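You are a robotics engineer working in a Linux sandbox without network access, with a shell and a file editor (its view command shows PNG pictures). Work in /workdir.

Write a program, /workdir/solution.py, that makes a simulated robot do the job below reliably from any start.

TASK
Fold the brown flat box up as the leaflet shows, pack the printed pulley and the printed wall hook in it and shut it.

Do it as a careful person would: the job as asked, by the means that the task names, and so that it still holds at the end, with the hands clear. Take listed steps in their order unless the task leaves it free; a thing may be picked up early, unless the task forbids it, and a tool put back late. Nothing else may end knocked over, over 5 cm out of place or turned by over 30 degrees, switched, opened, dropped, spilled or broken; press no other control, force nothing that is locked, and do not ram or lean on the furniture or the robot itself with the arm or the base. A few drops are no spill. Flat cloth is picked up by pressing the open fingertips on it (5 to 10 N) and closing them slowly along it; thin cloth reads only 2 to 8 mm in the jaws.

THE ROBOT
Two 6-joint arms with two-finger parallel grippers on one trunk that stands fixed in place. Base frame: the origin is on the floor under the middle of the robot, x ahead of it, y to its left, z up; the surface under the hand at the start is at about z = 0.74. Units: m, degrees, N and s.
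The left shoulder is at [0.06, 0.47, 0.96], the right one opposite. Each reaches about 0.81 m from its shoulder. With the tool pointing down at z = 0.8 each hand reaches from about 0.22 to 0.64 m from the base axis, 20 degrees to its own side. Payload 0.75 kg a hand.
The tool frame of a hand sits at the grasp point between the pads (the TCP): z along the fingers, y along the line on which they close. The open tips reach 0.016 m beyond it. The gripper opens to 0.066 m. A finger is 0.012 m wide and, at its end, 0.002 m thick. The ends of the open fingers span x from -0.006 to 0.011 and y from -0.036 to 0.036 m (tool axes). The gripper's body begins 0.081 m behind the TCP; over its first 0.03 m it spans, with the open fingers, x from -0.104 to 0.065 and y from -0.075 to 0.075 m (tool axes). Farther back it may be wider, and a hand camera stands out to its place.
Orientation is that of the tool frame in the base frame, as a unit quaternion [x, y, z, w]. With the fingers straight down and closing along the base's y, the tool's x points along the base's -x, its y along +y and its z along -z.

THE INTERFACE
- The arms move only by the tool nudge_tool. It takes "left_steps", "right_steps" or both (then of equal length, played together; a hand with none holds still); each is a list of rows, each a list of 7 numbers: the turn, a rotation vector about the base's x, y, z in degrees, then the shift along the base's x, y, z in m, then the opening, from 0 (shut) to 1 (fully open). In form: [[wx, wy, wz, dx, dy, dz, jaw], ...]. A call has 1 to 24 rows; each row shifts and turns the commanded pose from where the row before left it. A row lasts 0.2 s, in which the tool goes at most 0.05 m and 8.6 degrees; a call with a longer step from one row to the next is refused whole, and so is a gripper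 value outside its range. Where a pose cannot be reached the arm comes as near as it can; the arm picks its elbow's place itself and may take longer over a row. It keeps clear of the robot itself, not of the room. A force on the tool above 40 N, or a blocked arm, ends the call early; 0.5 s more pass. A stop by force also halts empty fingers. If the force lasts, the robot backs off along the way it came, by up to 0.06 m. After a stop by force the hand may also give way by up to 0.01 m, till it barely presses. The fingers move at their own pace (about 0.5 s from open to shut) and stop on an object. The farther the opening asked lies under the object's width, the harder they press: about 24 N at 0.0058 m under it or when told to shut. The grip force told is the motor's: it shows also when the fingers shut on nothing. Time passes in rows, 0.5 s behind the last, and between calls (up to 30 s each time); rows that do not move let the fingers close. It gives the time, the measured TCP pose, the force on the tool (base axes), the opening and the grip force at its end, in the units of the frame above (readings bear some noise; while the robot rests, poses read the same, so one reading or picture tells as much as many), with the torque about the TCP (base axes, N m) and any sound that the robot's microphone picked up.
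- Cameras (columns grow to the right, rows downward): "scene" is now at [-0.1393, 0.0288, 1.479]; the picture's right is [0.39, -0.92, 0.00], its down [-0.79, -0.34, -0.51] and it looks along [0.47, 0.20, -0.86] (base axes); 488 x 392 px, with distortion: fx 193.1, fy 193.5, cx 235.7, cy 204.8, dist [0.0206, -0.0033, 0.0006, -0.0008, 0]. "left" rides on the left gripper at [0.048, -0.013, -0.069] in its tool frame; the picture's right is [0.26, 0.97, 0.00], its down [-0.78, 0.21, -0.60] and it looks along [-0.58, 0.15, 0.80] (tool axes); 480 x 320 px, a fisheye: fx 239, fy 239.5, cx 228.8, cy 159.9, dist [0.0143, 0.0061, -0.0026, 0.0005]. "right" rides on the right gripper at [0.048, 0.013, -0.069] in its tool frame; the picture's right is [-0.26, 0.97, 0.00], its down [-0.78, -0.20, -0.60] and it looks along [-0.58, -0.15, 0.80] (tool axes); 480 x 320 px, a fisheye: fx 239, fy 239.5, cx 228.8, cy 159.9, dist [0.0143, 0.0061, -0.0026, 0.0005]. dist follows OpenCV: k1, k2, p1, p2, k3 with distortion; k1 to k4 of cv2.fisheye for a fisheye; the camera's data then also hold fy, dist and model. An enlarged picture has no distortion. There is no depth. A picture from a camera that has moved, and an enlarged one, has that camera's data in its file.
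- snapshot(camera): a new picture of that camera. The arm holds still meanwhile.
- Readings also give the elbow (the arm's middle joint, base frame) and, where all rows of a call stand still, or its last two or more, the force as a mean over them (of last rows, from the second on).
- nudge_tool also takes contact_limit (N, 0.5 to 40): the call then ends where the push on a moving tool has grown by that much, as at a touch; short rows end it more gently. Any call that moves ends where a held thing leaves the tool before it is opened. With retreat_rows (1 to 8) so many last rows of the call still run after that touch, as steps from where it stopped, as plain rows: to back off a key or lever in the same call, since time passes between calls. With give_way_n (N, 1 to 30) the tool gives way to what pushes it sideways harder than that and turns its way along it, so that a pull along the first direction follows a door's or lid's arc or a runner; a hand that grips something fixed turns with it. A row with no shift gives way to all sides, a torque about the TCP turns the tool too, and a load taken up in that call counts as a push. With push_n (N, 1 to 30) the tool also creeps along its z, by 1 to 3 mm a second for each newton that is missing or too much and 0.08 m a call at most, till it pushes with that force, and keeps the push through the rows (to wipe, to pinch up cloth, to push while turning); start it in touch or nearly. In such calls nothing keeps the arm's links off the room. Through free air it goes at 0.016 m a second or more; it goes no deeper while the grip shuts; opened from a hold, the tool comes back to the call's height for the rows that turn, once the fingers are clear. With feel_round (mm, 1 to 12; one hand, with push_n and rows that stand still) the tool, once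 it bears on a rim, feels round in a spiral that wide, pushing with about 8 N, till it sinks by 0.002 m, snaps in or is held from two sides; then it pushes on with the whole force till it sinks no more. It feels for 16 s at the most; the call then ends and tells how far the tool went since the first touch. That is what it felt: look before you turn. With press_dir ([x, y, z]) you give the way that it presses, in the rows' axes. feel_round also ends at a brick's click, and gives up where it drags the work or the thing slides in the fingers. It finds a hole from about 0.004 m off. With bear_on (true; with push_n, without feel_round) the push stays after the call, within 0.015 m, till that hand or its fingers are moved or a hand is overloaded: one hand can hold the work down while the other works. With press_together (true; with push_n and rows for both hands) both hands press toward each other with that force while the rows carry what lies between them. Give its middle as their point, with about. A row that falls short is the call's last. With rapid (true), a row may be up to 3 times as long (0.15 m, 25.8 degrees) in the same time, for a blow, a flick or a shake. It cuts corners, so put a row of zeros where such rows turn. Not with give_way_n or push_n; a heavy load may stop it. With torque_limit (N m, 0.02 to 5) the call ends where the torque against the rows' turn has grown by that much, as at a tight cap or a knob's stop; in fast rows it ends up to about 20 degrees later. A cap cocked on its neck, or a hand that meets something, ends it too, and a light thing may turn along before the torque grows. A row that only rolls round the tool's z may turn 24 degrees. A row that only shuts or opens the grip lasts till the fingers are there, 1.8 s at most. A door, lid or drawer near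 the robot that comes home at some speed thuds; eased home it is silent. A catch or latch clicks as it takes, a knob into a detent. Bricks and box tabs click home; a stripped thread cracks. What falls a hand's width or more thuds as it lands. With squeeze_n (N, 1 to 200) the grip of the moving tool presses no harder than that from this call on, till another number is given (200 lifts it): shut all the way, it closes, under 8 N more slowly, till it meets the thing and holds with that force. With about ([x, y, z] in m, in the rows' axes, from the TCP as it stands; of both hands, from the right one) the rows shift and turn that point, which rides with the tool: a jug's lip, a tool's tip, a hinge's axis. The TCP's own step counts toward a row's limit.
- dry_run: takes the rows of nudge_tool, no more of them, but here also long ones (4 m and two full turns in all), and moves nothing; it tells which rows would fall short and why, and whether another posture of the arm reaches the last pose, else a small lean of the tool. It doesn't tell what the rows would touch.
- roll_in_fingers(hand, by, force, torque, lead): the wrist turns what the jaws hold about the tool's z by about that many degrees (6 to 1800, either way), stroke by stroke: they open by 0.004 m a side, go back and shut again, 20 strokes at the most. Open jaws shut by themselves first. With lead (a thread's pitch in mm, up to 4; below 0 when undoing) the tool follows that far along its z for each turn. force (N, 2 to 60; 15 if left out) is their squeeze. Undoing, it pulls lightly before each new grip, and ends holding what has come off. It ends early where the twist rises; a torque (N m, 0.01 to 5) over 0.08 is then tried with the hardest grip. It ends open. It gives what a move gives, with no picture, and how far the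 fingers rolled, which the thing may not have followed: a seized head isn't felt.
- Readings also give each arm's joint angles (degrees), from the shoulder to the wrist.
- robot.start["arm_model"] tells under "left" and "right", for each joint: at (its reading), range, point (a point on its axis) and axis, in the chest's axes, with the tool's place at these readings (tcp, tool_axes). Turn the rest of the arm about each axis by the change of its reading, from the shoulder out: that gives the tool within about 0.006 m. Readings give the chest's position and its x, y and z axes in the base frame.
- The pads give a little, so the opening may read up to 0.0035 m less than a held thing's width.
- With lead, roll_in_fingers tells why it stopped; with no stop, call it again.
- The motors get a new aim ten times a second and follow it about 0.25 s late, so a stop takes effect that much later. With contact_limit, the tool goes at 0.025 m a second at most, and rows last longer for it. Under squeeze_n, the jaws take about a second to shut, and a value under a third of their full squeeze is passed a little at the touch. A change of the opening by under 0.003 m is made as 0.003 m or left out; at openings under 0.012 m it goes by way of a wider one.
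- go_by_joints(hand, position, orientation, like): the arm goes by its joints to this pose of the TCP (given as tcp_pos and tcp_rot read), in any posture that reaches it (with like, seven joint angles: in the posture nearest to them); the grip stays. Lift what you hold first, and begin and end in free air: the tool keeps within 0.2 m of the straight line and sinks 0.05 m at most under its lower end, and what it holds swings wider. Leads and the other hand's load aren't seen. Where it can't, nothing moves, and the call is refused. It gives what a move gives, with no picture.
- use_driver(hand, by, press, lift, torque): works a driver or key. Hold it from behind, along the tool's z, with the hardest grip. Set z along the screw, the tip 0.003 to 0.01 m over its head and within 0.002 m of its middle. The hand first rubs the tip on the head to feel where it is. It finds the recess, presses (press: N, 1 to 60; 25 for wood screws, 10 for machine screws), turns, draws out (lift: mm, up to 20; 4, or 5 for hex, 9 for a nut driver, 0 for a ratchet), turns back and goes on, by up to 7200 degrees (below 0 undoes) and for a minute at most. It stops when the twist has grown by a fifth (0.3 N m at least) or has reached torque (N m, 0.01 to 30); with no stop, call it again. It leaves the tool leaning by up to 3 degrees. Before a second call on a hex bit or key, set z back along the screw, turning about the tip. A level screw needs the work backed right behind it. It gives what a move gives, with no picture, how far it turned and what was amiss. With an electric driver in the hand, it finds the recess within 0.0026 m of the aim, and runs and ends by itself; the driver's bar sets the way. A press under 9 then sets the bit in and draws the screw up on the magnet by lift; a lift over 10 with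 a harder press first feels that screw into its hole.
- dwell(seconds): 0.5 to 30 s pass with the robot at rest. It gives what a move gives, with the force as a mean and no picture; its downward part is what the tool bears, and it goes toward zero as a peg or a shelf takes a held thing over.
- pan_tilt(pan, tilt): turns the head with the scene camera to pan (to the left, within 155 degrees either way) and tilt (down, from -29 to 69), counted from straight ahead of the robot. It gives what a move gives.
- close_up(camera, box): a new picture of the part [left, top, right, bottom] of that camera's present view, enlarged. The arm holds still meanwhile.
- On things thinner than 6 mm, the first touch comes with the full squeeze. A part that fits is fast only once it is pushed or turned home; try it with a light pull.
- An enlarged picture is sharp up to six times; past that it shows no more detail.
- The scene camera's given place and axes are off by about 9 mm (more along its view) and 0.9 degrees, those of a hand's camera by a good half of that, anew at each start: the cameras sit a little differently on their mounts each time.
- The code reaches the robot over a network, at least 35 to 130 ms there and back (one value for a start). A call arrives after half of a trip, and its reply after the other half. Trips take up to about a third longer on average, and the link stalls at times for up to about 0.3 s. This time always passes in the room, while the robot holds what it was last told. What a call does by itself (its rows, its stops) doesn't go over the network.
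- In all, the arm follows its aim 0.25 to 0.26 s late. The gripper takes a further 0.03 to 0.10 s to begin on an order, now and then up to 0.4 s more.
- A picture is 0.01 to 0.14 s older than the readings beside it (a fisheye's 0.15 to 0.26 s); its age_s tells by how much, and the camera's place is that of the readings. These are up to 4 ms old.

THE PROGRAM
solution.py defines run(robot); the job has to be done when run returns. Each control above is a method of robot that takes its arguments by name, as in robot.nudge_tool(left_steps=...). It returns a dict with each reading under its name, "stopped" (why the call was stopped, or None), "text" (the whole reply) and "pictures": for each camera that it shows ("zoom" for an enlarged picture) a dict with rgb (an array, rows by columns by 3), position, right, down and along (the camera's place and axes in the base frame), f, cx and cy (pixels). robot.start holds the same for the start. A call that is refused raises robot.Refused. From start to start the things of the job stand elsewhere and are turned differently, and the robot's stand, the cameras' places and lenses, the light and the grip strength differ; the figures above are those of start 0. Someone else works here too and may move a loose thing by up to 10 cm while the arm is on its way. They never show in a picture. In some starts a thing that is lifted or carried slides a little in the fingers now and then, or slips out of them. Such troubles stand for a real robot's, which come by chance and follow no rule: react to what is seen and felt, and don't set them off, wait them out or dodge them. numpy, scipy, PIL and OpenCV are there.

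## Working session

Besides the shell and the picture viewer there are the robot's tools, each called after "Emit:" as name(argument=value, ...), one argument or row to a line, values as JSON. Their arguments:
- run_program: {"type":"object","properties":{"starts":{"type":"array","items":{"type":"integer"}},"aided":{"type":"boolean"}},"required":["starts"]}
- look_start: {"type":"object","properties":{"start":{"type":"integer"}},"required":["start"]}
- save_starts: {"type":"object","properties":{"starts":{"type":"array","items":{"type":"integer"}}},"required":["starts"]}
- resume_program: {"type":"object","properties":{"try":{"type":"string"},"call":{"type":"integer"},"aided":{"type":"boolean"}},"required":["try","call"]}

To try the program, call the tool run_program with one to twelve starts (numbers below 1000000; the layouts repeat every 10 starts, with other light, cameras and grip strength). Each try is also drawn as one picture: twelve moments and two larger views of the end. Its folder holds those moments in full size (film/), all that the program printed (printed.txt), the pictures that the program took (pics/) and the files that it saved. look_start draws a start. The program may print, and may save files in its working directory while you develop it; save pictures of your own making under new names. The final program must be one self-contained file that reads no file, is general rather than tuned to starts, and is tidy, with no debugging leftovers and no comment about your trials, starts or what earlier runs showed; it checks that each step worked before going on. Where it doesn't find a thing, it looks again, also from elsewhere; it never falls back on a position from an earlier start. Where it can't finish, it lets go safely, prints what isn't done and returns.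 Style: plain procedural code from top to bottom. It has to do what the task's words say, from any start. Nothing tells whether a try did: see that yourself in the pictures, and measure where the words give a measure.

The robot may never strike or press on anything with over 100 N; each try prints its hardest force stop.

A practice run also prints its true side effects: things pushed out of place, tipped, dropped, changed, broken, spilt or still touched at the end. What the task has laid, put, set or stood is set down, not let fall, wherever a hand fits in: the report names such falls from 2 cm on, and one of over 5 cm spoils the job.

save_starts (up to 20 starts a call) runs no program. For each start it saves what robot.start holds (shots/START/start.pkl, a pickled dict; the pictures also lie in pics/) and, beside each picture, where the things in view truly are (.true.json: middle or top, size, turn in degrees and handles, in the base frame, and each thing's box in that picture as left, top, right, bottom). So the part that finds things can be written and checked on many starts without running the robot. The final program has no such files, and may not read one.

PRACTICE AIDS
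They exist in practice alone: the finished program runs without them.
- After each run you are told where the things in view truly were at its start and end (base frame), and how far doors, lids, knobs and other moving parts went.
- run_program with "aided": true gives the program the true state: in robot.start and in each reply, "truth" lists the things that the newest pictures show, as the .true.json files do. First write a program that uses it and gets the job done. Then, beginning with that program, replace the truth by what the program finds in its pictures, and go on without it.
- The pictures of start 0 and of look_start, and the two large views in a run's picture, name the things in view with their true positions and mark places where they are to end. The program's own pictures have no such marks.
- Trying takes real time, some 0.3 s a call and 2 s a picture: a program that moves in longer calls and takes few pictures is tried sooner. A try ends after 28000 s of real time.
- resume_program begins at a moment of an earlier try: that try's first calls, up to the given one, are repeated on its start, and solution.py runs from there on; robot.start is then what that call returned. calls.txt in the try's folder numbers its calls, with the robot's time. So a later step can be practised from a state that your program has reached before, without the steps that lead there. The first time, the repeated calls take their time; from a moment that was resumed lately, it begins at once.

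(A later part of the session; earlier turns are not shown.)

```bash
cd /workdir; sed -n '/== 285/,/Trying/p' runs/088_start1/log.txt | cut -c1-170; echo;  sed -n '/== 270/,/== 353/p' runs/088_start0/log.txt | grep -v "rise" | cut -c1-170
```

```text
== 285 lock the front wall t=512 box [-9 4 1] 1/0 sN=77 sF=77 fN=78 fF=78 bN=87 bF=88 F=54 T=21 I=15
286   match 1 [9.6 -4.5 -0.7] {} 0.93
286 located [0.423 0.081 -0.229] None box [-7 5 1] 0/0 sN=77 sF=77 fN=78 fF=78 bN=87 bF=88 F=54 T=21 I=15 t=512
288   match 1 [9.8 -4.3 -0.6] {} 0.92
290   match 1 [9.8 -5.3 -0.6] {} 0.92
291 roll_inner_wall:17 r [0 -76 48] e [0 1 -1] F [-1 -2 13] g65.0/0 box [-7 5 1] 0/0 sN=78 sF=78 F=52
292 bear_on_back_ears:2 r [1 -73 44] e [1 2 1] F [-9 -10 20] g55.6/0 box [-7 5 1] 0/0 sN=84 sF=82 fN=82 fF=81 bN=91 bF=91 F=50
295 roll_inner_wall:21 l [1 100 70] e [1 0 -0] F [-11 7 4] g51.9/0 box [-7 5 1] 0/0 fN=87 fF=87 F=75
296 bear_on_back_ears:2 r [0 -73 39] e [0 2 -1] F [-8 -8 16] g44.9/0 box [-7 5 1] 0/0 sN=90 sF=89 fN=89 fF=88
297 roll_inner_wall:24 l [1 62 37] e [1 2 -4] F [-8 9 7] g52.0/0 box [-7 5 1] 0/0 F=90 T=71 I=30
298 bear_on_back_ears:2 r [1 -72 43] e [1 3 -1] F [4 5 -9] g50.2/0 box [-7 5 1] 0/0 bN=88 bF=88
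299 roll_inner_wall:30 l [0 60 30] e [0 1 -3] F [-10 9 5] g49.0/0 box [-7 9 1] 0/0 T=84
300 roll_inner_wall:30 l [0 62 26] e [0 2 -4] F [-11 10 6] g44.3/1 box [-8 12 1] 1/0 T=91
301 roll_inner_wall:30 l [-0 63 24] e [-0 2 -4] F [-12 12 6] g39.8/2 box [-8 11 1] 1/0 fF=90 T=97
   ! 302 ['stopped in row 2 (left hand): the held thing left the tool; the commanded pose is now the measured one']
303 roll_inner_wall:31 l [0 64 20] e [0 0 -2] F [-6 5 5] g35.7/2 box [-8 10 1] 1/0 I=39
304 close_inner_wall:2 l [2 63 10] e [2 1 2] F [1 -1 8] g30.9/2 box [-7 6 1] 1/0 I=53
305 close_inner_wall:4 l [-0 66 3] e [-0 3 -4] F [-7 6 6] g30.9/2 box [-8 9 1] 1/0
306 close_inner_wall:6 l [-0 75 4] e [-0 2 -3] F [13 -12 -8] g8.2/29 box [-8 8 3] 1/0 T=71 I=109
307 close_inner_wall:14 l [-0 75 4] e [-0 2 -3] F [2 -2 -1] g14.0/4 box [-8 10 1] 1/0 I=102
308 close_inner_wall:15 l [-0 75 4] e [-0 2 -3] F [2 -1 1] g14.0/5 box [-8 10 1] 1/0
309 close_inner_wall:16 l [-0 76 3] e [-0 2 0] F [-4 4 22] g14.2/4 box [-8 10 1] 1/0
310 close_inner_wall:14 l [0 75 5] e [0 2 -2] F [-1 1 -7] g14.0/4 box [-7 10 3] 0/1
311 close_inner_wall:15 l [1 75 6] e [1 1 -1] F [-0 2 -7] g14.0/4 box [-7 10 4] 0/1
312 close_inner_wall:16 l [1 76 3] e [1 2 0] F [-1 1 23] g14.0/4 box [-7 10 1] 1/0
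313 close_inner_wall:14 l [0 76 5] e [0 2 -2] F [-1 1 -8] g14.0/4 box [-7 11 3] 1/1
314 close_inner_wall:15 l [1 75 6] e [1 1 -1] F [1 -1 -8] g14.0/4 box [-7 10 4] 1/1
315 close_inner_wall:16 l [1 76 3] e [1 2 0] F [0 1 24] g14.0/4 box [-7 10 1] 1/0
316 close_inner_wall:17 l [1 79 9] e [1 1 1] F [14 -11 -6] g66.0/0 box [-8 8 2] 1/0 sN=82 sF=82 fN=82 fF=82 F=55 T=53 I=56
317 close_inner_wall:18 l [1 79 80] e [1 0 0] F [-2 1 -9] g66.0/0 box [-8 8 2] 1/0
318 rise:2 l [1 79 111] e [1 0 1] F [-2 1 -8] g66.0/0 box [-8 8 2] 1/0
319 rise:2 r [-0 -33 111] e [-0 1 1] F [14 11 -9] g50.2/0 box [-8 8 2] 1/0
323   match 3 [7.8 -4.3 -1.2] {'front': 60} 0.89
Trying to lock the front wall: the front stands at only 60 degrees.

== 270 lock the front wall t=499 box [0 6 1] 1/0 sN=77 sF=77 fN=78 fF=78 bN=88 bF=87 F=53 T=19 I=16
271   match 1 [0.9 -5.7 -0.6] {} 0.92
271 located [0.424 0.079 -0.184] None box [2 6 1] 0/0 sN=77 sF=77 fN=78 fF=78 bN=88 bF=87 F=53 T=19 I=16 t=499
273   match 1 [0.9 -5.3 -0.6] {} 0.92
275   match 1 [0.9 -5.3 -0.6] {} 0.92
276 roll_inner_wall:17 r [0 -75 47] e [0 2 -2] F [3 5 12] g64.6/0 box [2 6 1] 0/0 sN=79 F=52
277 bear_on_back_ears:2 r [0 -73 42] e [0 2 -1] F [-12 -8 19] g52.6/0 box [2 6 1] 0/0 sN=86 sF=84 fN=84 fF=82 bN=90 bF=90 F=50
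280 roll_inner_wall:21 l [1 100 69] e [1 1 -1] F [-11 6 4] g51.8/0 box [2 6 1] 0/0 fN=88 fF=87 F=75
281 bear_on_back_ears:2 r [-0 -72 38] e [-0 3 -2] F [-7 -5 17] g43.9/0 box [2 6 1] 0/0 sN=91 sF=90
282 roll_inner_wall:24 l [1 62 38] e [1 2 -3] F [-12 8 6] g52.0/0 box [2 6 1] 0/0 fN=90 fF=90 F=90 T=68 I=32
283 bear_on_back_ears:2 r [2 -71 45] e [2 4 1] F [14 11 -11] g49.9/0 box [2 6 1] 0/0 sN=88 bN=88 bF=88
284 roll_inner_wall:30 l [-0 61 30] e [-0 2 -3] F [-10 9 6] g49.1/1 box [2 10 1] 0/0 T=82 I=30
285 roll_inner_wall:30 l [-0 62 25] e [-0 2 -5] F [-11 10 5] g43.6/2 box [1 12 1] 0/0 F=89 T=91
   ! 286 ['stopped in row 2 (left hand): the held thing left the tool; the commanded pose is now the measured one']
287 roll_inner_wall:30 l [-1 64 23] e [-1 2 -5] F [-8 8 3] g39.8/2 box [2 13 1] 1/0 sN=90 F=90 T=97 I=32
288 roll_inner_wall:31 l [-1 64 22] e [-1 0 -0] F [-12 12 6] g36.0/1 box [1 11 1] 1/0 I=37
289 close_inner_wall:2 l [1 63 7] e [1 0 -1] F [-2 1 6] g31.1/3 box [3 7 2] 1/0 I=54
290 close_inner_wall:6 l [1 74 7] e [1 0 -0] F [13 -12 -6] g8.5/20 box [2 7 2] 0/0 T=73 I=107
291 close_inner_wall:14 l [1 75 6] e [1 1 -1] F [11 -11 -6] g12.4/0 box [2 8 2] 0/0 T=77 I=102
292 close_inner_wall:15 l [1 75 7] e [1 1 -0] F [7 -7 0] g8.6/10 box [2 8 2] 0/0 T=78
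   ! 293 ['heard: click, click']
293 close_inner_wall:16 l [1 75 3] e [1 2 -0] F [8 -7 23] g8.8/10 box [2 9 1] 0/0 T=80 I=100
294 close_inner_wall:17 l [1 79 7] e [1 1 -1] F [14 -13 -7] g66.1/0 box [2 9 2] 0/0
295 close_inner_wall:18 l [1 79 79] e [1 1 -1] F [-3 1 -9] g66.1/0 box [2 9 2] 0/0
301   match 3 [-2.1 -5.3 -0.2] {'front': 94} 0.75
302   match 1 [-2.1 -7.3 -0.2] {} 0.74
302 located [0.424 0.073 -0.103] None box [2 6 2] 0/0 sN=89 sF=89 fN=90 fF=90 bN=87 bF=87 F=90 T=80 I=99 t=550
304   match 1 [-2.4 -7.2 -0.1] {} 0.78
306   match 1 [-2.4 -5.2 -0.1] {} 0.79
   ! 307 ['stopped in row 14 (left hand): the force on the tool passed its limit at 42 N (the readings are from after the stop); the commanded pose is now the measured on
Trying to lock the front wall: a move ended early: stopped in row 14 (left hand): the force on the tool passed its limit at 42 N (the readings are from after the stop); t
309 back_off:6 l [2 70 52] e [0 1 0] F [-0 1 -1] g65.9/0 box [2 5 2] 0/0 T=90 I=89
310 back_off:7 l [3 67 107] e [1 0 1] F [-2 2 -9] g65.9/0 box [2 5 2] 0/0
313   match 1 [-2.4 -6.2 -0.1] {} 0.76
313 located [0.424 0.072 -0.189] None box [2 6 2] 0/0 sN=89 sF=89 fN=90 fF=90 bN=87 bF=87 F=89 T=90 I=89 t=564
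315   match 1 [-0.9 -6.1 -0.2] {} 0.78
317   match 1 [-0.9 -6.1 -0.2] {} 0.81
319   match 1 [-0.9 -6.1 -0.2] {} 0.80
321   match 1 [-0.9 -6.1 -0.2] {} 0.78
322 shift_box:8 l [-2 38 3] e [-2 -2 -0] F [-4 3 13] r [-3 -250 2] e [-3 -0 -1] F [-4 -5 14] box [2 7 1] 0/0
323 shift_box:14 l [-5 55 3] e [0 -1 0] F [11 -15 3] r [-4 -233 3] e [0 1 -0] F [-10 -12 10] box [-0 24 2] 1/0
324 shift_box:16 l [-1 42 21] e [0 -1 -2] F [2 0 -8] r [1 -247 22] e [1 -0 -1] F [-1 -2 -9] box [4 11 2] 1/0
328   match 1 [-2.0 -6.0 -0.8] {} 0.76
328 located [0.421 0.090 0.423] None box [3 6 2] 1/0 sN=89 sF=89 fN=90 fF=90 bN=87 bF=87 F=89 T=90 I=89 t=581
330   match 1 [-0.8 -6.2 -1.0] {} 0.77
332   match 1 [-0.8 -6.2 -1.0] {} 0.79
333 close_inner_wall:2 l [-1 63 6] e [-1 0 -2] F [4 -4 4] g32.9/0 box [3 6 2] 1/0
334 close_inner_wall:6 l [-1 73 4] e [-1 -0 -3] F [13 -12 -0] g8.5/17 box [3 7 2] 1/0
335 close_inner_wall:17 l [1 77 5] e [1 -1 -3] F [11 -10 -8] g65.9/0 box [3 8 2] 1/0
336 close_inner_wall:18 l [1 79 80] e [1 0 -0] F [-2 1 -8] g65.9/0 box [3 8 2] 1/0
341   match 3 [-2.8 -6.2 -0.6] {'front': 94} 0.72
342   match 1 [-0.8 -6.7 -0.6] {} 0.75
342 located [0.422 0.091 0.679] None box [3 7 2] 0/0 sN=89 sF=89 fN=90 fF=90 bN=87 bF=87 F=89 T=89 I=90 t=600
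344   match 1 [-1.5 -6.8 -0.3] {} 0.77
346   match 1 [-1.5 -6.8 -0.3] {} 0.78
347 press_ridge:5 l [1 70 51] e [1 -0 -1] F [4 -1 32] g49.9/0 box [3 7 2] 0/0
348 press_ridge:6 l [1 71 68] e [1 1 -2] F [-0 1 -7] g49.9/0 box [1 9 2] 0/0
353   match 3 [-2.5 -6.8 -0.3] {'front': 92} 0.73
== 353 fold the back wall up t=613 box [1 9 2] 0/0 sN=89 sF=89 fN=90 fF=90 bN=87 bF=87 F=89 T=91 I=88
```

```bash
cd /workdir; sed -n '/== 40/,/== 123/p' runs/088_start9/log.txt | grep -v "rise\|match 1" | cut -c1-150 | tail -32; echo; sed -n '/== 475/,/== 543/p' runs/088_start0/log.txt | grep -v "rise\|match 1" | cut -c1-150
```

```text
531 tuck_flap:20 l [-0 65 49] e [-0 -2 -2] F [6 -7 11] g58.8/0 box [-6 26 1] 0/0
535 tuck_flap:23 l [-0 65 67] e [-0 1 -4] F [-1 1 -7] g59.7/0 box [-7 28 1] 0/0 T=91 P=84
541   match 3 [5.0 -1.5 0.4] {'back': 90, 'lid': 92} 0.86
544   match 3 [5.0 -3.5 0.4] {'back': 94, 'lid': 86, 'flap': 66} 0.85
Trying to shut the lid: the flap stands at only 66 degrees.
547 located [0.415 0.053 4.400] None box [-6 4 1] -0/0 sN=90 sF=90 fN=90 fF=90 bN=89 bF=89 F=90 T=91 I=90 B=88 L=94 wN=93 wF=94 P=84 t=1031
552 take_front_wall:4 l [6 66 44] e [6 -7 24] F [-3 5 29] g38.1/0 box [-2 -1 1] -0/0 L=95
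553 pinch:2 l [7 63 44] e [7 -11 24] F [-3 2 29] g24.3/23 box [-1 -2 1] -0/0 B=90 L=92 P=86
Trying to shut the lid: the front wall is not between the fingers.
555 back_off:6 l [9 64 45] e [9 -10 24] F [-2 2 27] g43.2/0 box [1 -8 1] -0/0 B=88 L=95 P=83
556 back_off:7 l [8 65 98] e [0 0 -3] F [-1 1 -9] g43.8/0 box [-1 -6 1] -0/0
559 located [0.421 0.043 4.000] None box [-6 4 1] 0/0 sN=90 sF=90 fN=90 fF=90 bN=89 bF=89 F=90 T=90 I=90 B=88 L=95 wN=93 wF=94 P=83 t=1064
564 take_front_wall:4 l [5 66 44] e [5 -7 24] F [-5 7 29] g38.1/0 box [-3 -1 1] 0/0
565 pinch:2 l [6 62 44] e [6 -11 24] F [-7 7 27] g25.5/24 box [-3 -2 1] 0/0 B=90 L=92 P=86
Trying to shut the lid: the front wall is not between the fingers.
567 back_off:6 l [7 64 45] e [7 -10 24] F [-8 10 24] g45.0/0 box [-0 -8 1] 0/0 B=88 L=95 P=83
568 back_off:7 l [6 66 98] e [-0 1 -2] F [-0 2 -8] g45.6/0 box [-2 -6 1] 0/0
571 located [0.426 0.033 4.200] None box [-6 4 1] -0/0 sN=90 sF=90 fN=90 fF=90 bN=89 bF=89 F=90 T=90 I=91 B=88 L=95 wN=93 wF=94 P=83 t=1097
576 lower_lid:10 l [1 76 51] e [1 1 -0] F [-0 0 17] g66.0/0 box [-6 4 1] -0/0
580 lower_lid:14 r [-2 -74 67] e [-2 2 -3] F [-12 -9 6] g59.7/0 box [-6 4 1] -0/0
581 lower_lid:16 r [-2 -58 46] e [-2 -0 -8] F [-12 -11 5] g59.7/0 box [-6 4 1] -0/0
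582 lower_lid:17 l [1 129 60] e [1 -1 -0] F [10 -6 -10] g66.0/0 box [-6 4 1] -0/0
586 tuck_flap:16 l [-0 50 94] e [-0 0 -4] F [14 -18 -2] g51.9/0 box [-6 4 1] -0/0
587 tuck_flap:17 l [-2 39 86] e [-2 -5 1] F [11 -13 -5] g39.0/0 box [-6 4 1] -0/0
588 tuck_flap:18 l [-1 44 66] e [-1 -4 1] F [4 -3 6] g39.0/0 box [-6 4 1] -0/0
589 tuck_flap:19 l [-1 66 49] e [-1 -0 -2] F [-11 12 6] g59.1/0 box [-4 27 3] 1/1
590 tuck_flap:20 l [-1 66 49] e [-1 0 -2] F [-6 4 10] g59.1/0 box [-4 27 2] 1/1
594 tuck_flap:23 l [0 64 67] e [0 0 -3] F [-2 2 -8] g59.7/0 box [-5 28 1] 1/0
600   match 3 [5.0 -1.5 0.0] {'back': 92, 'lid': 88} 0.87
603   match 3 [5.0 -1.5 0.0] {'back': 92, 'lid': 88, 'flap': 80} 0.87
The box is folded, packed and shut.
== end 603 t=1168 box [-5 28 1] 1/0 sN=90 sF=90 fN=90 fF=90 bN=89 bF=89 F=90 T=90 I=91 B=88 L=95 wN=93 wF=94 P=83

== 475 pack the wall hook t=908 box [-0 7 1] 2/0 sN=89 sF=89 fN=90 fF=90 bN=88 bF=88 F=89 T=90 I=89 B=41 wN=90 wF=94 P=56
476 located [0.382 0.002 -19.600] None box [-0 7 1] 2/0 sN=89 sF=89 fN=90 fF=90 bN=88 bF=88 F=89 T=90 I=89 B=41 wN=90 wF=94 P=56 t=908
478 found wall hook [0.626 -0.057] 292 1 0.89 ([0.63, -0.048, 0.749], -66.0, 0)
479 located [0.382 0.002 -19.600] None box [-0 7 1] 2/0 sN=89 sF=89 fN=90 fF=90 bN=88 bF=88 F=89 T=90 I=89 B=41 wN=90 wF=94 P=56 t=908
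479 plan right 35 0 [-19 -35 0]
481 grip_part:8 r [209 -2 65] e [-0 2 3] F [-11 -19 2] g65.9/0 box [-0 7 1] 2/0
483 grip_part:17 r [227 27 15] e [-2 2 2] F [-15 -23 5] g32.9/0 box [-0 7 1] 2/0
484 grip_part:18 r [231 32 15] e [-0 3 7] F [-15 -21 7] g5.9/24 box [-0 7 1] 2/0
485 pack:14 r [225 -5 15] e [-0 6 7] F [12 21 -6] g5.9/24 box [-0 7 1] 2/0
486 release:1 r [226 -8 13] e [1 3 5] F [12 17 -6] g20.0/0 box [-0 7 1] 2/0
487 release:2 r [201 -48 72] e [1 2 -1] F [10 16 -6] g20.0/0 box [-0 7 1] 2/0
491 found wall hook [0.619 -0.084] 292 1 0.90 ([0.624, -0.075, 0.749], -68.0, 0)
492 located [0.382 0.002 -19.600] None box [-0 7 1] 2/0 sN=89 sF=89 fN=90 fF=90 bN=88 bF=88 F=89 T=90 I=89 B=41 wN=90 wF=94 P=56 t=929
492 plan right 30 180 [-20 -34 0]
494 grip_part:8 r [215 -24 64] e [1 2 1] F [-11 -16 4] g66.1/0 box [-0 7 1] 2/0
496 grip_part:17 r [233 0 15] e [1 2 4] F [-15 -22 5] g33.1/0 box [-0 7 1] 2/0
497 grip_part:18 r [234 3 14] e [1 2 6] F [-13 -18 6] g5.9/24 box [-0 7 1] 2/0
498 pack:14 r [225 -35 14] e [-1 4 6] F [12 19 -6] g5.9/24 box [-0 7 1] 2/0
499 release:1 r [225 -37 11] e [-1 2 4] F [10 16 -6] g20.0/0 box [-0 7 1] 2/0
500 release:2 r [202 -70 76] e [-1 1 -1] F [12 16 -6] g20.0/0 box [-0 7 1] 2/0
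504 found wall hook [0.601 -0.112] 300 1 0.88 ([0.606, -0.103, 0.749], -59.0, 0)
505 located [0.382 0.002 -19.600] None box [-0 7 1] 2/0 sN=89 sF=89 fN=90 fF=90 bN=88 bF=88 F=89 T=90 I=89 B=41 wN=90 wF=94 P=56 t=953
505 plan right 20 180 [-51 -88 0]
507 grip_part:8 r [213 -50 66] e [1 2 1] F [-13 -19 2] g66.1/0 box [-0 7 1] 2/0
509 grip_part:17 r [225 -36 10] e [-1 0 1] F [-14 -19 5] g33.1/0 box [-0 7 1] 2/0
510 grip_part:18 r [227 -34 9] e [0 1 4] F [-11 -15 4] g5.9/23 box [-0 7 1] 2/0
511 pack:14 r [208 -131 10] e [0 4 4] F [11 14 -5] g5.9/24 box [-0 7 1] 2/0
512 release:1 r [208 -134 8] e [0 2 2] F [8 7 -6] g20.0/0 box [-0 7 1] 2/0
513 release:2 r [193 -158 80] e [0 -0 -1] F [11 14 -7] g20.0/0 box [-0 7 1] 2/0
517 found wall hook [0.552 -0.195] 308 1 0.89 ([0.558, -0.188, 0.749], -53.0, 0)
518 located [0.382 0.002 -19.600] None box [-0 7 1] 2/0 sN=89 sF=89 fN=90 fF=90 bN=88 bF=88 F=89 T=90 I=89 B=41 wN=90 wF=94 P=56 t=977
518 plan right 0 180 [-0 -0 0]
520 grip_part:8 r [208 -132 63] e [1 2 0] F [5 4 5] g65.5/0 box [-0 7 1] 2/0
522 release:1 r [207 -132 63] e [-0 2 -0] F [3 4 5] g65.5/0 box [-0 7 1] 2/0
523 release:2 r [206 -133 138] e [-1 1 -5] F [-1 -2 -8] g65.5/0 box [-0 7 1] 2/0
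527 found wall hook [0.547 -0.139] 304 1 0.89 ([0.553, -0.131, 0.749], -55.0, 0)
528 located [0.382 0.002 -19.600] None box [-0 7 1] 2/0 sN=89 sF=89 fN=90 fF=90 bN=88 bF=88 F=89 T=90 I=89 B=41 wN=90 wF=94 P=56 t=993
528 plan right 0 180 [0 -0 0]
530 grip_part:8 r [183 -77 63] e [0 4 -0] F [3 5 5] g65.5/0 box [-0 7 1] 2/0
532 grip_part:17 r [184 -79 2] e [-1 1 -1] F [-4 -6 4] g32.6/0 box [-0 7 1] 2/0
533 grip_part:18 r [184 -80 -0] e [-1 -0 -3] F [1 3 4] g5.9/24 box [-0 7 1] 2/0
534 pack:17 r [184 -81 73] e [-1 -2 -5] F [0 -1 -8] g5.9/24 box [-0 7 1] 2/0
536 pack:21 r [35 -21 4] e [-2 -3 -2] F [-4 -13 7] g5.9/24 box [-0 7 1] 2/0
537 release:1 r [37 -17 9] e [0 1 3] F [3 9 -4] g20.3/0 box [-0 7 1] 2/0
538 release:2 r [36 -19 81] e [-1 -1 -5] F [-1 -2 -8] g20.3/0 box [-0 7 1] 2/0
542 found wall hook [0.403 -0.009] 68 1 0.87 ([0.403, -0.002, 0.752], 71.0, 0)
543 located [0.382 0.002 -19.600] None box [-0 7 1] 2/0 sN=89 sF=89 fN=90 fF=90 bN=88 bF=88 F=89 T=90 I=89 B=41 wN=90 wF=94 P=56 t=1022
== 543 shut the lid t=1022 box [-0 7 1] 2/0 sN=89 sF=89 fN=90 fF=90 bN=88 bF=88 F=89 T=90 I=89 B=41 wN=90 wF=94 P=56
```

```bash
cd /workdir; sed -n '/== 499/,/Trying/p' runs/088_start9/log.txt | grep -v "rise" | cut -c1-150; grep -h "pry:1[23]" runs/088_*/log.txt | cut -c1-110
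```

```text
== 499 shut the lid t=937 box [-5 -2 1] 1/0 sN=89 sF=89 fN=90 fF=90 bN=85 bF=88 F=89 T=90 I=89 B=41 wN=94 wF=95 P=56
500   match 1 [5.0 0.5 -1.4] {'back': 42, 'lid': 0} 0.91
500 located [0.380 0.005 -20.400] None box [-5 -2 1] 1/0 sN=89 sF=89 fN=90 fF=90 bN=85 bF=88 F=89 T=90 I=89 B=41 wN=94 wF=95 P=56 t=937
502   match 1 [5.0 0.5 -1.4] {} 0.90
504   match 1 [5.0 0.5 -1.4] {} 0.90
505 take_front_wall:4 l [-0 73 19] e [-0 -1 -1] F [4 -3 4] g39.9/0 box [-5 -2 1] 1/0
506 pinch:2 l [-0 72 18] e [-0 -1 -2] F [6 -2 6] g8.4/23 box [-5 -3 1] 1/0
507 take_front_wall:6 l [-0 73 18] e [-0 -1 -2] F [-1 -0 13] g8.4/23 box [-5 -3 1] 1/0
508 carry_box:7 l [-1 71 18] e [-1 -2 -2] F [5 -10 16] g8.4/23 box [-9 -1 1] -1/0
509   match 1 [7.0 1.5 -0.4] {'back': 40, 'lid': 0} 0.87
509 located [0.418 0.029 3.600] None box [-7 -1 1] 0/0 sN=89 sF=89 fN=90 fF=90 bN=85 bF=88 F=90 T=90 I=90 B=41 wN=94 wF=95 P=56 t=949
510 leave_front_wall:2 l [1 74 67] e [1 -0 -3] F [-3 2 -7] g40.2/0 box [-7 -0 1] 0/0 T=89
514   match 1 [7.0 0.5 -0.4] {} 0.87
516   match 1 [7.0 1.5 -0.8] {} 0.87
517 lower_lid:10 l [2 76 50] e [2 1 -1] F [-1 1 16] g66.0/0 box [-7 -0 1] 0/0
521 lower_lid:14 r [2 -77 70] e [2 -1 -1] F [-12 -11 6] g59.4/0 box [-7 -0 3] 0/1 bN=90 bF=90 B=91 L=27
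522 lower_lid:16 r [2 -60 50] e [2 -2 -4] F [-12 -11 5] g59.7/0 box [-7 -0 1] 0/0 L=64
523 lower_lid:17 l [1 129 60] e [1 -1 0] F [7 -4 -10] g66.0/0 box [-7 2 1] 0/0
527 tuck_flap:16 l [-1 50 94] e [-1 0 -3] F [14 -18 -2] g52.2/0 box [-7 3 1] 0/0 L=68
528 tuck_flap:17 l [1 42 86] e [1 -2 1] F [10 -8 -4] g39.6/1 box [-7 -0 1] 0/0 B=85 L=75 P=96
529 tuck_flap:18 l [1 47 67] e [1 -1 1] F [3 0 6] g39.3/1 box [-6 -1 1] 0/0 L=83 P=94
530 tuck_flap:19 l [-0 64 49] e [-0 -2 -2] F [-12 12 5] g58.8/0 box [-6 26 1] 0/0 B=87 L=94 P=86
531 tuck_flap:20 l [-0 65 49] e [-0 -2 -2] F [6 -7 11] g58.8/0 box [-6 26 1] 0/0
535 tuck_flap:23 l [-0 65 67] e [-0 1 -4] F [-1 1 -7] g59.7/0 box [-7 28 1] 0/0 T=91 P=84
541   match 3 [5.0 -1.5 0.4] {'back': 90, 'lid': 92} 0.86
544   match 3 [5.0 -3.5 0.4] {'back': 94, 'lid': 86, 'flap': 66} 0.85
Trying to shut the lid: the flap stands at only 66 degrees.
61 pry:12 r [-102 -58 2] e [-0 -3 -2] F [-3 -8 27] g65.7/0 box [1 7 1] 1/0
62 pry:13 r [-94 -57 14] e [-2 -2 -2] F [-11 -20 26] g47.5/0 box [3 9 1] 1/0 sN=4
72 pry:12 r [-104 -56 2] e [-2 -1 -1] F [3 5 30] g65.7/0 box [0 8 1] 1/0
73 pry:13 r [-98 -54 16] e [-6 1 0] F [-13 -17 26] g54.0/8 box [-2 9 1] 0/0 sN=41
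117 pry:12 r [99 -55 1] e [-3 0 -2] F [10 8 27] g66.1/0 box [2 7 1] 1/0
118 pry:13 r [92 -57 15] e [0 -2 -1] F [6 12 13] g49.9/0 box [-0 8 1] 0/0
128 pry:12 r [102 -55 1] e [-0 0 -2] F [-11 -12 22] g65.9/0 box [1 6 1] 1/0
129 pry:13 r [93 -58 14] e [1 -3 -1] F [9 14 10] g48.2/0 box [-2 6 1] -0/0 sF=7
139 pry:12 r [101 -55 2] e [-1 0 -2] F [14 17 24] g65.3/0 box [0 6 1] 1/0
140 pry:13 r [93 -57 15] e [1 -2 -0] F [9 13 11] g53.3/4 box [-1 6 1] 0/0 sF=40
245 pry:12 l [0 152 2] e [0 1 -1] F [2 1 24] g65.3/0 box [1 7 1] 1/0
246 pry:13 l [-0 145 16] e [-0 4 1] F [-14 17 28] g54.7/10 box [0 8 1] 1/0 T=15 I=22
76 pry:12 r [-102 -55 2] e [-0 -0 -1] F [1 -0 25] g65.7/0 box [-7 5 1] 1/0
77 pry:13 r [-96 -55 15] e [-4 0 -1] F [-13 -16 25] g49.8/0 box [-5 5 1] 1/0
87 pry:12 r [-103 -55 2] e [-1 -0 -0] F [4 7 28] g65.7/0 box [-7 5 1] 1/0
88 pry:13 r [-99 -54 16] e [-7 1 0] F [-16 -19 26] g53.4/9 box [-10 6 1] 1/0 sN=37
132 pry:12 r [101 -55 2] e [-1 -0 -1] F [3 2 26] g66.0/1 box [-7 4 1] 1/0
133 pry:13 r [94 -57 15] e [2 -2 -1] F [10 13 11] g49.7/0 box [-9 4 1] 1/0 sF=3
143 pry:12 r [101 -54 1] e [-1 1 -1] F [7 9 27] g64.9/0 box [-8 4 1] 1/0
144 pry:13 r [95 -56 15] e [3 -1 -1] F [11 12 12] g49.0/0 box [-9 4 1] 0/0 sF=5
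154 pry:12 r [102 -54 3] e [0 1 -1] F [1 0 25] g65.7/0 box [-8 4 1] 1/0
155 pry:13 r [95 -56 16] e [3 -1 -0] F [10 14 12] g52.6/3 box [-8 4 1] -0/0 sF=37
260 pry:12 l [-0 152 3] e [-0 1 -1] F [-3 3 25] g65.7/0 box [-8 5 1] 1/0
261 pry:13 l [0 147 17] e [0 6 1] F [-15 17 28] g53.8/10 box [-8 7 1] 1/0 T=14 I=21
61 pry:12 r [-102 -56 2] e [0 -1 -2] F [0 -0 26] g65.9/0 box [-4 -5 1] -0/0
62 pry:13 r [-93 -55 14] e [-1 -0 -2] F [-11 -12 22] g47.7/0 box [-5 -6 1] -0/0 sN=3
72 pry:12 r [-103 -55 1] e [-1 0 -1] F [6 10 27] g65.5/0 box [-5 -6 1] -0/0
73 pry:13 r [-98 -54 16] e [-6 1 0] F [-14 -13 24] g54.1/8 box [-7 -6 1] -0/0 sN=40
117 pry:12 r [103 -55 2] e [1 -0 -1] F [-4 -5 23] g65.7/0 box [-4 -6 1] -1/0
118 pry:13 r [94 -57 15] e [2 -2 -1] F [9 11 12] g49.8/0 box [-6 -6 1] -1/0 sF=5
128 pry:12 r [100 -59 2] e [-2 -4 -1] F [-20 -21 26] g64.4/0 box [-6 -6 1] 0/0
129 pry:13 r [98 -59 16] e [5 -4 -0] F [13 11 11] g51.7/4 box [-3 -5 1] -1/0 sF=40
219 pry:12 l [0 152 1] e [0 1 -2] F [-6 5 21] g65.7/0 box [-4 -5 1] -1/0
220 pry:13 l [-0 145 16] e [-0 4 0] F [-12 16 26] g54.7/9 box [-4 -2 2] 0/0 T=15 I=21
76 pry:12 r [-102 -55 1] e [0 -0 -2] F [-1 -2 26] g65.7/0 box [4 -1 1] 0/0
77 pry:13 r [-95 -54 15] e [-3 1 -1] F [-12 -15 24] g49.0/0 box [5 -0 1] 0/0
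87 pry:12 r [-102 -56 1] e [0 -1 -1] F [1 -2 25] g65.5/0 box [4 -1 1] 0/0
88 pry:13 r [-97 -54 16] e [-5 1 0] F [-13 -20 27] g54.7/9 box [2 -1 1] 0/0 sN=38
132 pry:12 r [102 -56 2] e [0 -1 -1] F [-9 -13 24] g65.7/0 box [4 -1 1] -0/0
133 pry:13 r [95 -57 15] e [3 -2 -1] F [12 14 10] g48.4/0 box [-1 -0 1] -0/0
143 pry:12 r [101 -56 2] e [-1 -1 -0] F [7 9 26] g65.0/0 box [5 -1 1] 1/0
144 pry:13 r [97 -58 16] e [5 -3 0] F [10 12 11] g53.1/6 box [4 -1 1] -0/0 sF=35
234 pry:12 l [-1 152 1] e [-1 1 -2] F [-4 2 24] g65.7/0 box [3 -2 1] 0/0
235 pry:13 l [-1 146 15] e [-1 4 -1] F [-17 16 27] g54.9/12 box [3 -0 2] 0/0 T=14 I=23
61 pry:12 r [-102 -55 3] e [-0 0 -0] F [-3 -7 25] g65.8/0 box [2 -2 1] 1/0
62 pry:13 r [-94 -54 16] e [-2 1 -0] F [-12 -17 26] g47.8/0 box [1 -2 1] 1/0 sN=4
72 pry:12 r [-102 -55 3] e [-0 0 0] F [2 2 28] g65.8/0 box [1 -2 1] 1/0
73 pry:13 r [-98 -53 17] e [-6 2 1] F [-16 -20 27] g52.3/7 box [-1 -2 1] 1/0 sN=40
117 pry:12 r [102 -54 4] e [-0 1 0] F [2 1 26] g65.5/0 box [1 -2 1] 1/0
118 pry:13 r [95 -55 17] e [3 -0 2] F [12 14 12] g53.4/6 box [0 -3 1] -0/0 sF=36
208 pry:12 l [-1 153 0] e [-1 2 -3] F [-1 1 24] g65.7/0 box [0 -3 1] -0/0
209 pry:13 l [-1 146 14] e [-1 5 -1] F [-17 15 26] g54.2/8 box [0 -2 2] -0/0 T=15 I=22
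61 pry:12 r [-102 -54 2] e [-0 1 -1] F [2 6 28] g65.7/0 box [3 3 1] 1/0
62 pry:13 r [-94 -54 15] e [-2 1 -0] F [-13 -17 25] g47.4/0 box [4 3 1] 1/0 sN=4
72 pry:12 r [-103 -54 2] e [-1 1 0] F [2 2 27] g65.1/0 box [3 3 2] 1/0
73 pry:13 r [-99 -53 17] e [-7 2 1] F [-18 -20 27] g52.4/4 box [-0 3 1] 1/0 sN=40
117 pry:12 r [102 -54 2] e [-0 1 -1] F [-3 -5 25] g65.7/0 box [3 1 1] 1/0
118 pry:13 r [93 -56 16] e [1 -1 -0] F [9 12 12] g49.0/0 box [1 2 1] -0/0 sF=4
128 pry:12 r [102 -54 2] e [0 1 -0] F [11 14 26] g65.4/0 box [1 2 1] 0/0
129 pry:13 r [96 -56 16] e [3 -1 1] F [12 15 11] g52.1/4 box [1 2 1] -1/0 sF=39
219 pry:12 l [-1 152 0] e [-1 1 -3] F [5 -4 23] g65.7/0 box [2 2 1] 1/0
220 pry:13 l [-1 144 13] e [-1 3 -3] F [-12 13 22] g47.4/0 box [3 -1 1] 1/0
230 pry:12 l [-2 152 -0] e [-2 1 -3] F [6 -3 27] g65.7/0 box [2 2 2] 1/0
231 pry:13 l [-0 146 14] e [-0 5 -2] F [-14 15 24] g51.8/4 box [4 1 2] 1/0 T=16 I=19
76 pry:12 r [-102 -57 2] e [0 -2 -1] F [-5 -15 26] g65.9/0 box [-2 1 1] 0/0
77 pry:13 r [-96 -55 17] e [-4 -0 1] F [-13 -16 27] g53.5/10 box [-1 2 1] 0/0 sN=36
121 pry:12 r [101 -56 2] e [-1 -1 -1] F [-6 -8 26] g66.0/0 box [-2 2 1] 1/0
122 pry:13 r [93 -57 16] e [1 -2 -0] F [9 13 10] g49.2/0 box [-4 2 1] -0/0 sF=6
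132 pry:12 r [100 -55 3] e [-2 -0 0] F [-7 -8 27] g65.1/0 box [-3 1 1] 1/0
133 pry:13 r [97 -57 16] e [5 -2 0] F [12 13 10] g51.0/2 box [-2 2 1] -0/0 sF=40
223 pry:12 l [1 152 3] e [1 1 -1] F [2 1 24] g65.7/0 box [-2 2 1] 0/0
224 pry:13 l [1 145 17] e [1 4 1] F [-15 18 28] g55.1/12 box [-2 4 2] 0/0 T=14 I=23
76 pry:12 r [-102 -56 1] e [0 -1 -2] F [-2 -5 24] g65.4/0 box [-5 -0 1] -0/0
77 pry:13 r [-93 -55 14] e [-1 -0 -2] F [-12 -15 23] g47.4/0 box [-5 -0 1] -0/0 sN=4
87 pry:12 r [-104 -57 1] e [-2 -2 -1] F [-7 -13 26] g65.7/0 box [-5 -1 1] -0/0
99 pry:12 r [-102 -55 1] e [0 -0 -2] F [-4 -9 23] g65.4/0 box [-5 -0 1] -0/0
100 pry:13 r [-96 -54 15] e [-4 1 -0] F [-14 -16 25] g53.7/10 box [-6 -1 1] -0/0 sN=40
144 pry:12 r [102 -56 1] e [0 -1 -3] F [-2 -2 26] g66.0/0 box [-5 -1 1] -0/0
145 pry:13 r [94 -58 14] e [2 -3 -1] F [7 8 12] g48.9/0 box [-10 -1 1] -1/0
155 pry:12 r [101 -56 1] e [-1 -1 -2] F [3 3 26] g65.1/0 box [-5 -1 2] -0/0
156 pry:13 r [95 -57 14] e [3 -2 -2] F [5 2 9] g48.0/0 box [-10 -1 1] -0/0 sF=7
166 pry:12 r [100 -55 2] e [-2 0 -2] F [-7 -8 23] g65.7/0 box [-6 -1 1] -0/0
167 pry:13 r [95 -56 15] e [3 -1 -1] F [10 13 10] g52.5/5 box [-7 -1 1] -1/0 sF=40
287 pry:12 l [1 152 2] e [1 1 -1] F [-6 6 25] g65.7/0 box [-5 0 2] -0/0
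288 pry:13 l [1 146 16] e [1 5 0] F [-13 17 26] g54.3/10 box [-5 1 2] -0/0 T=15 I=22
```

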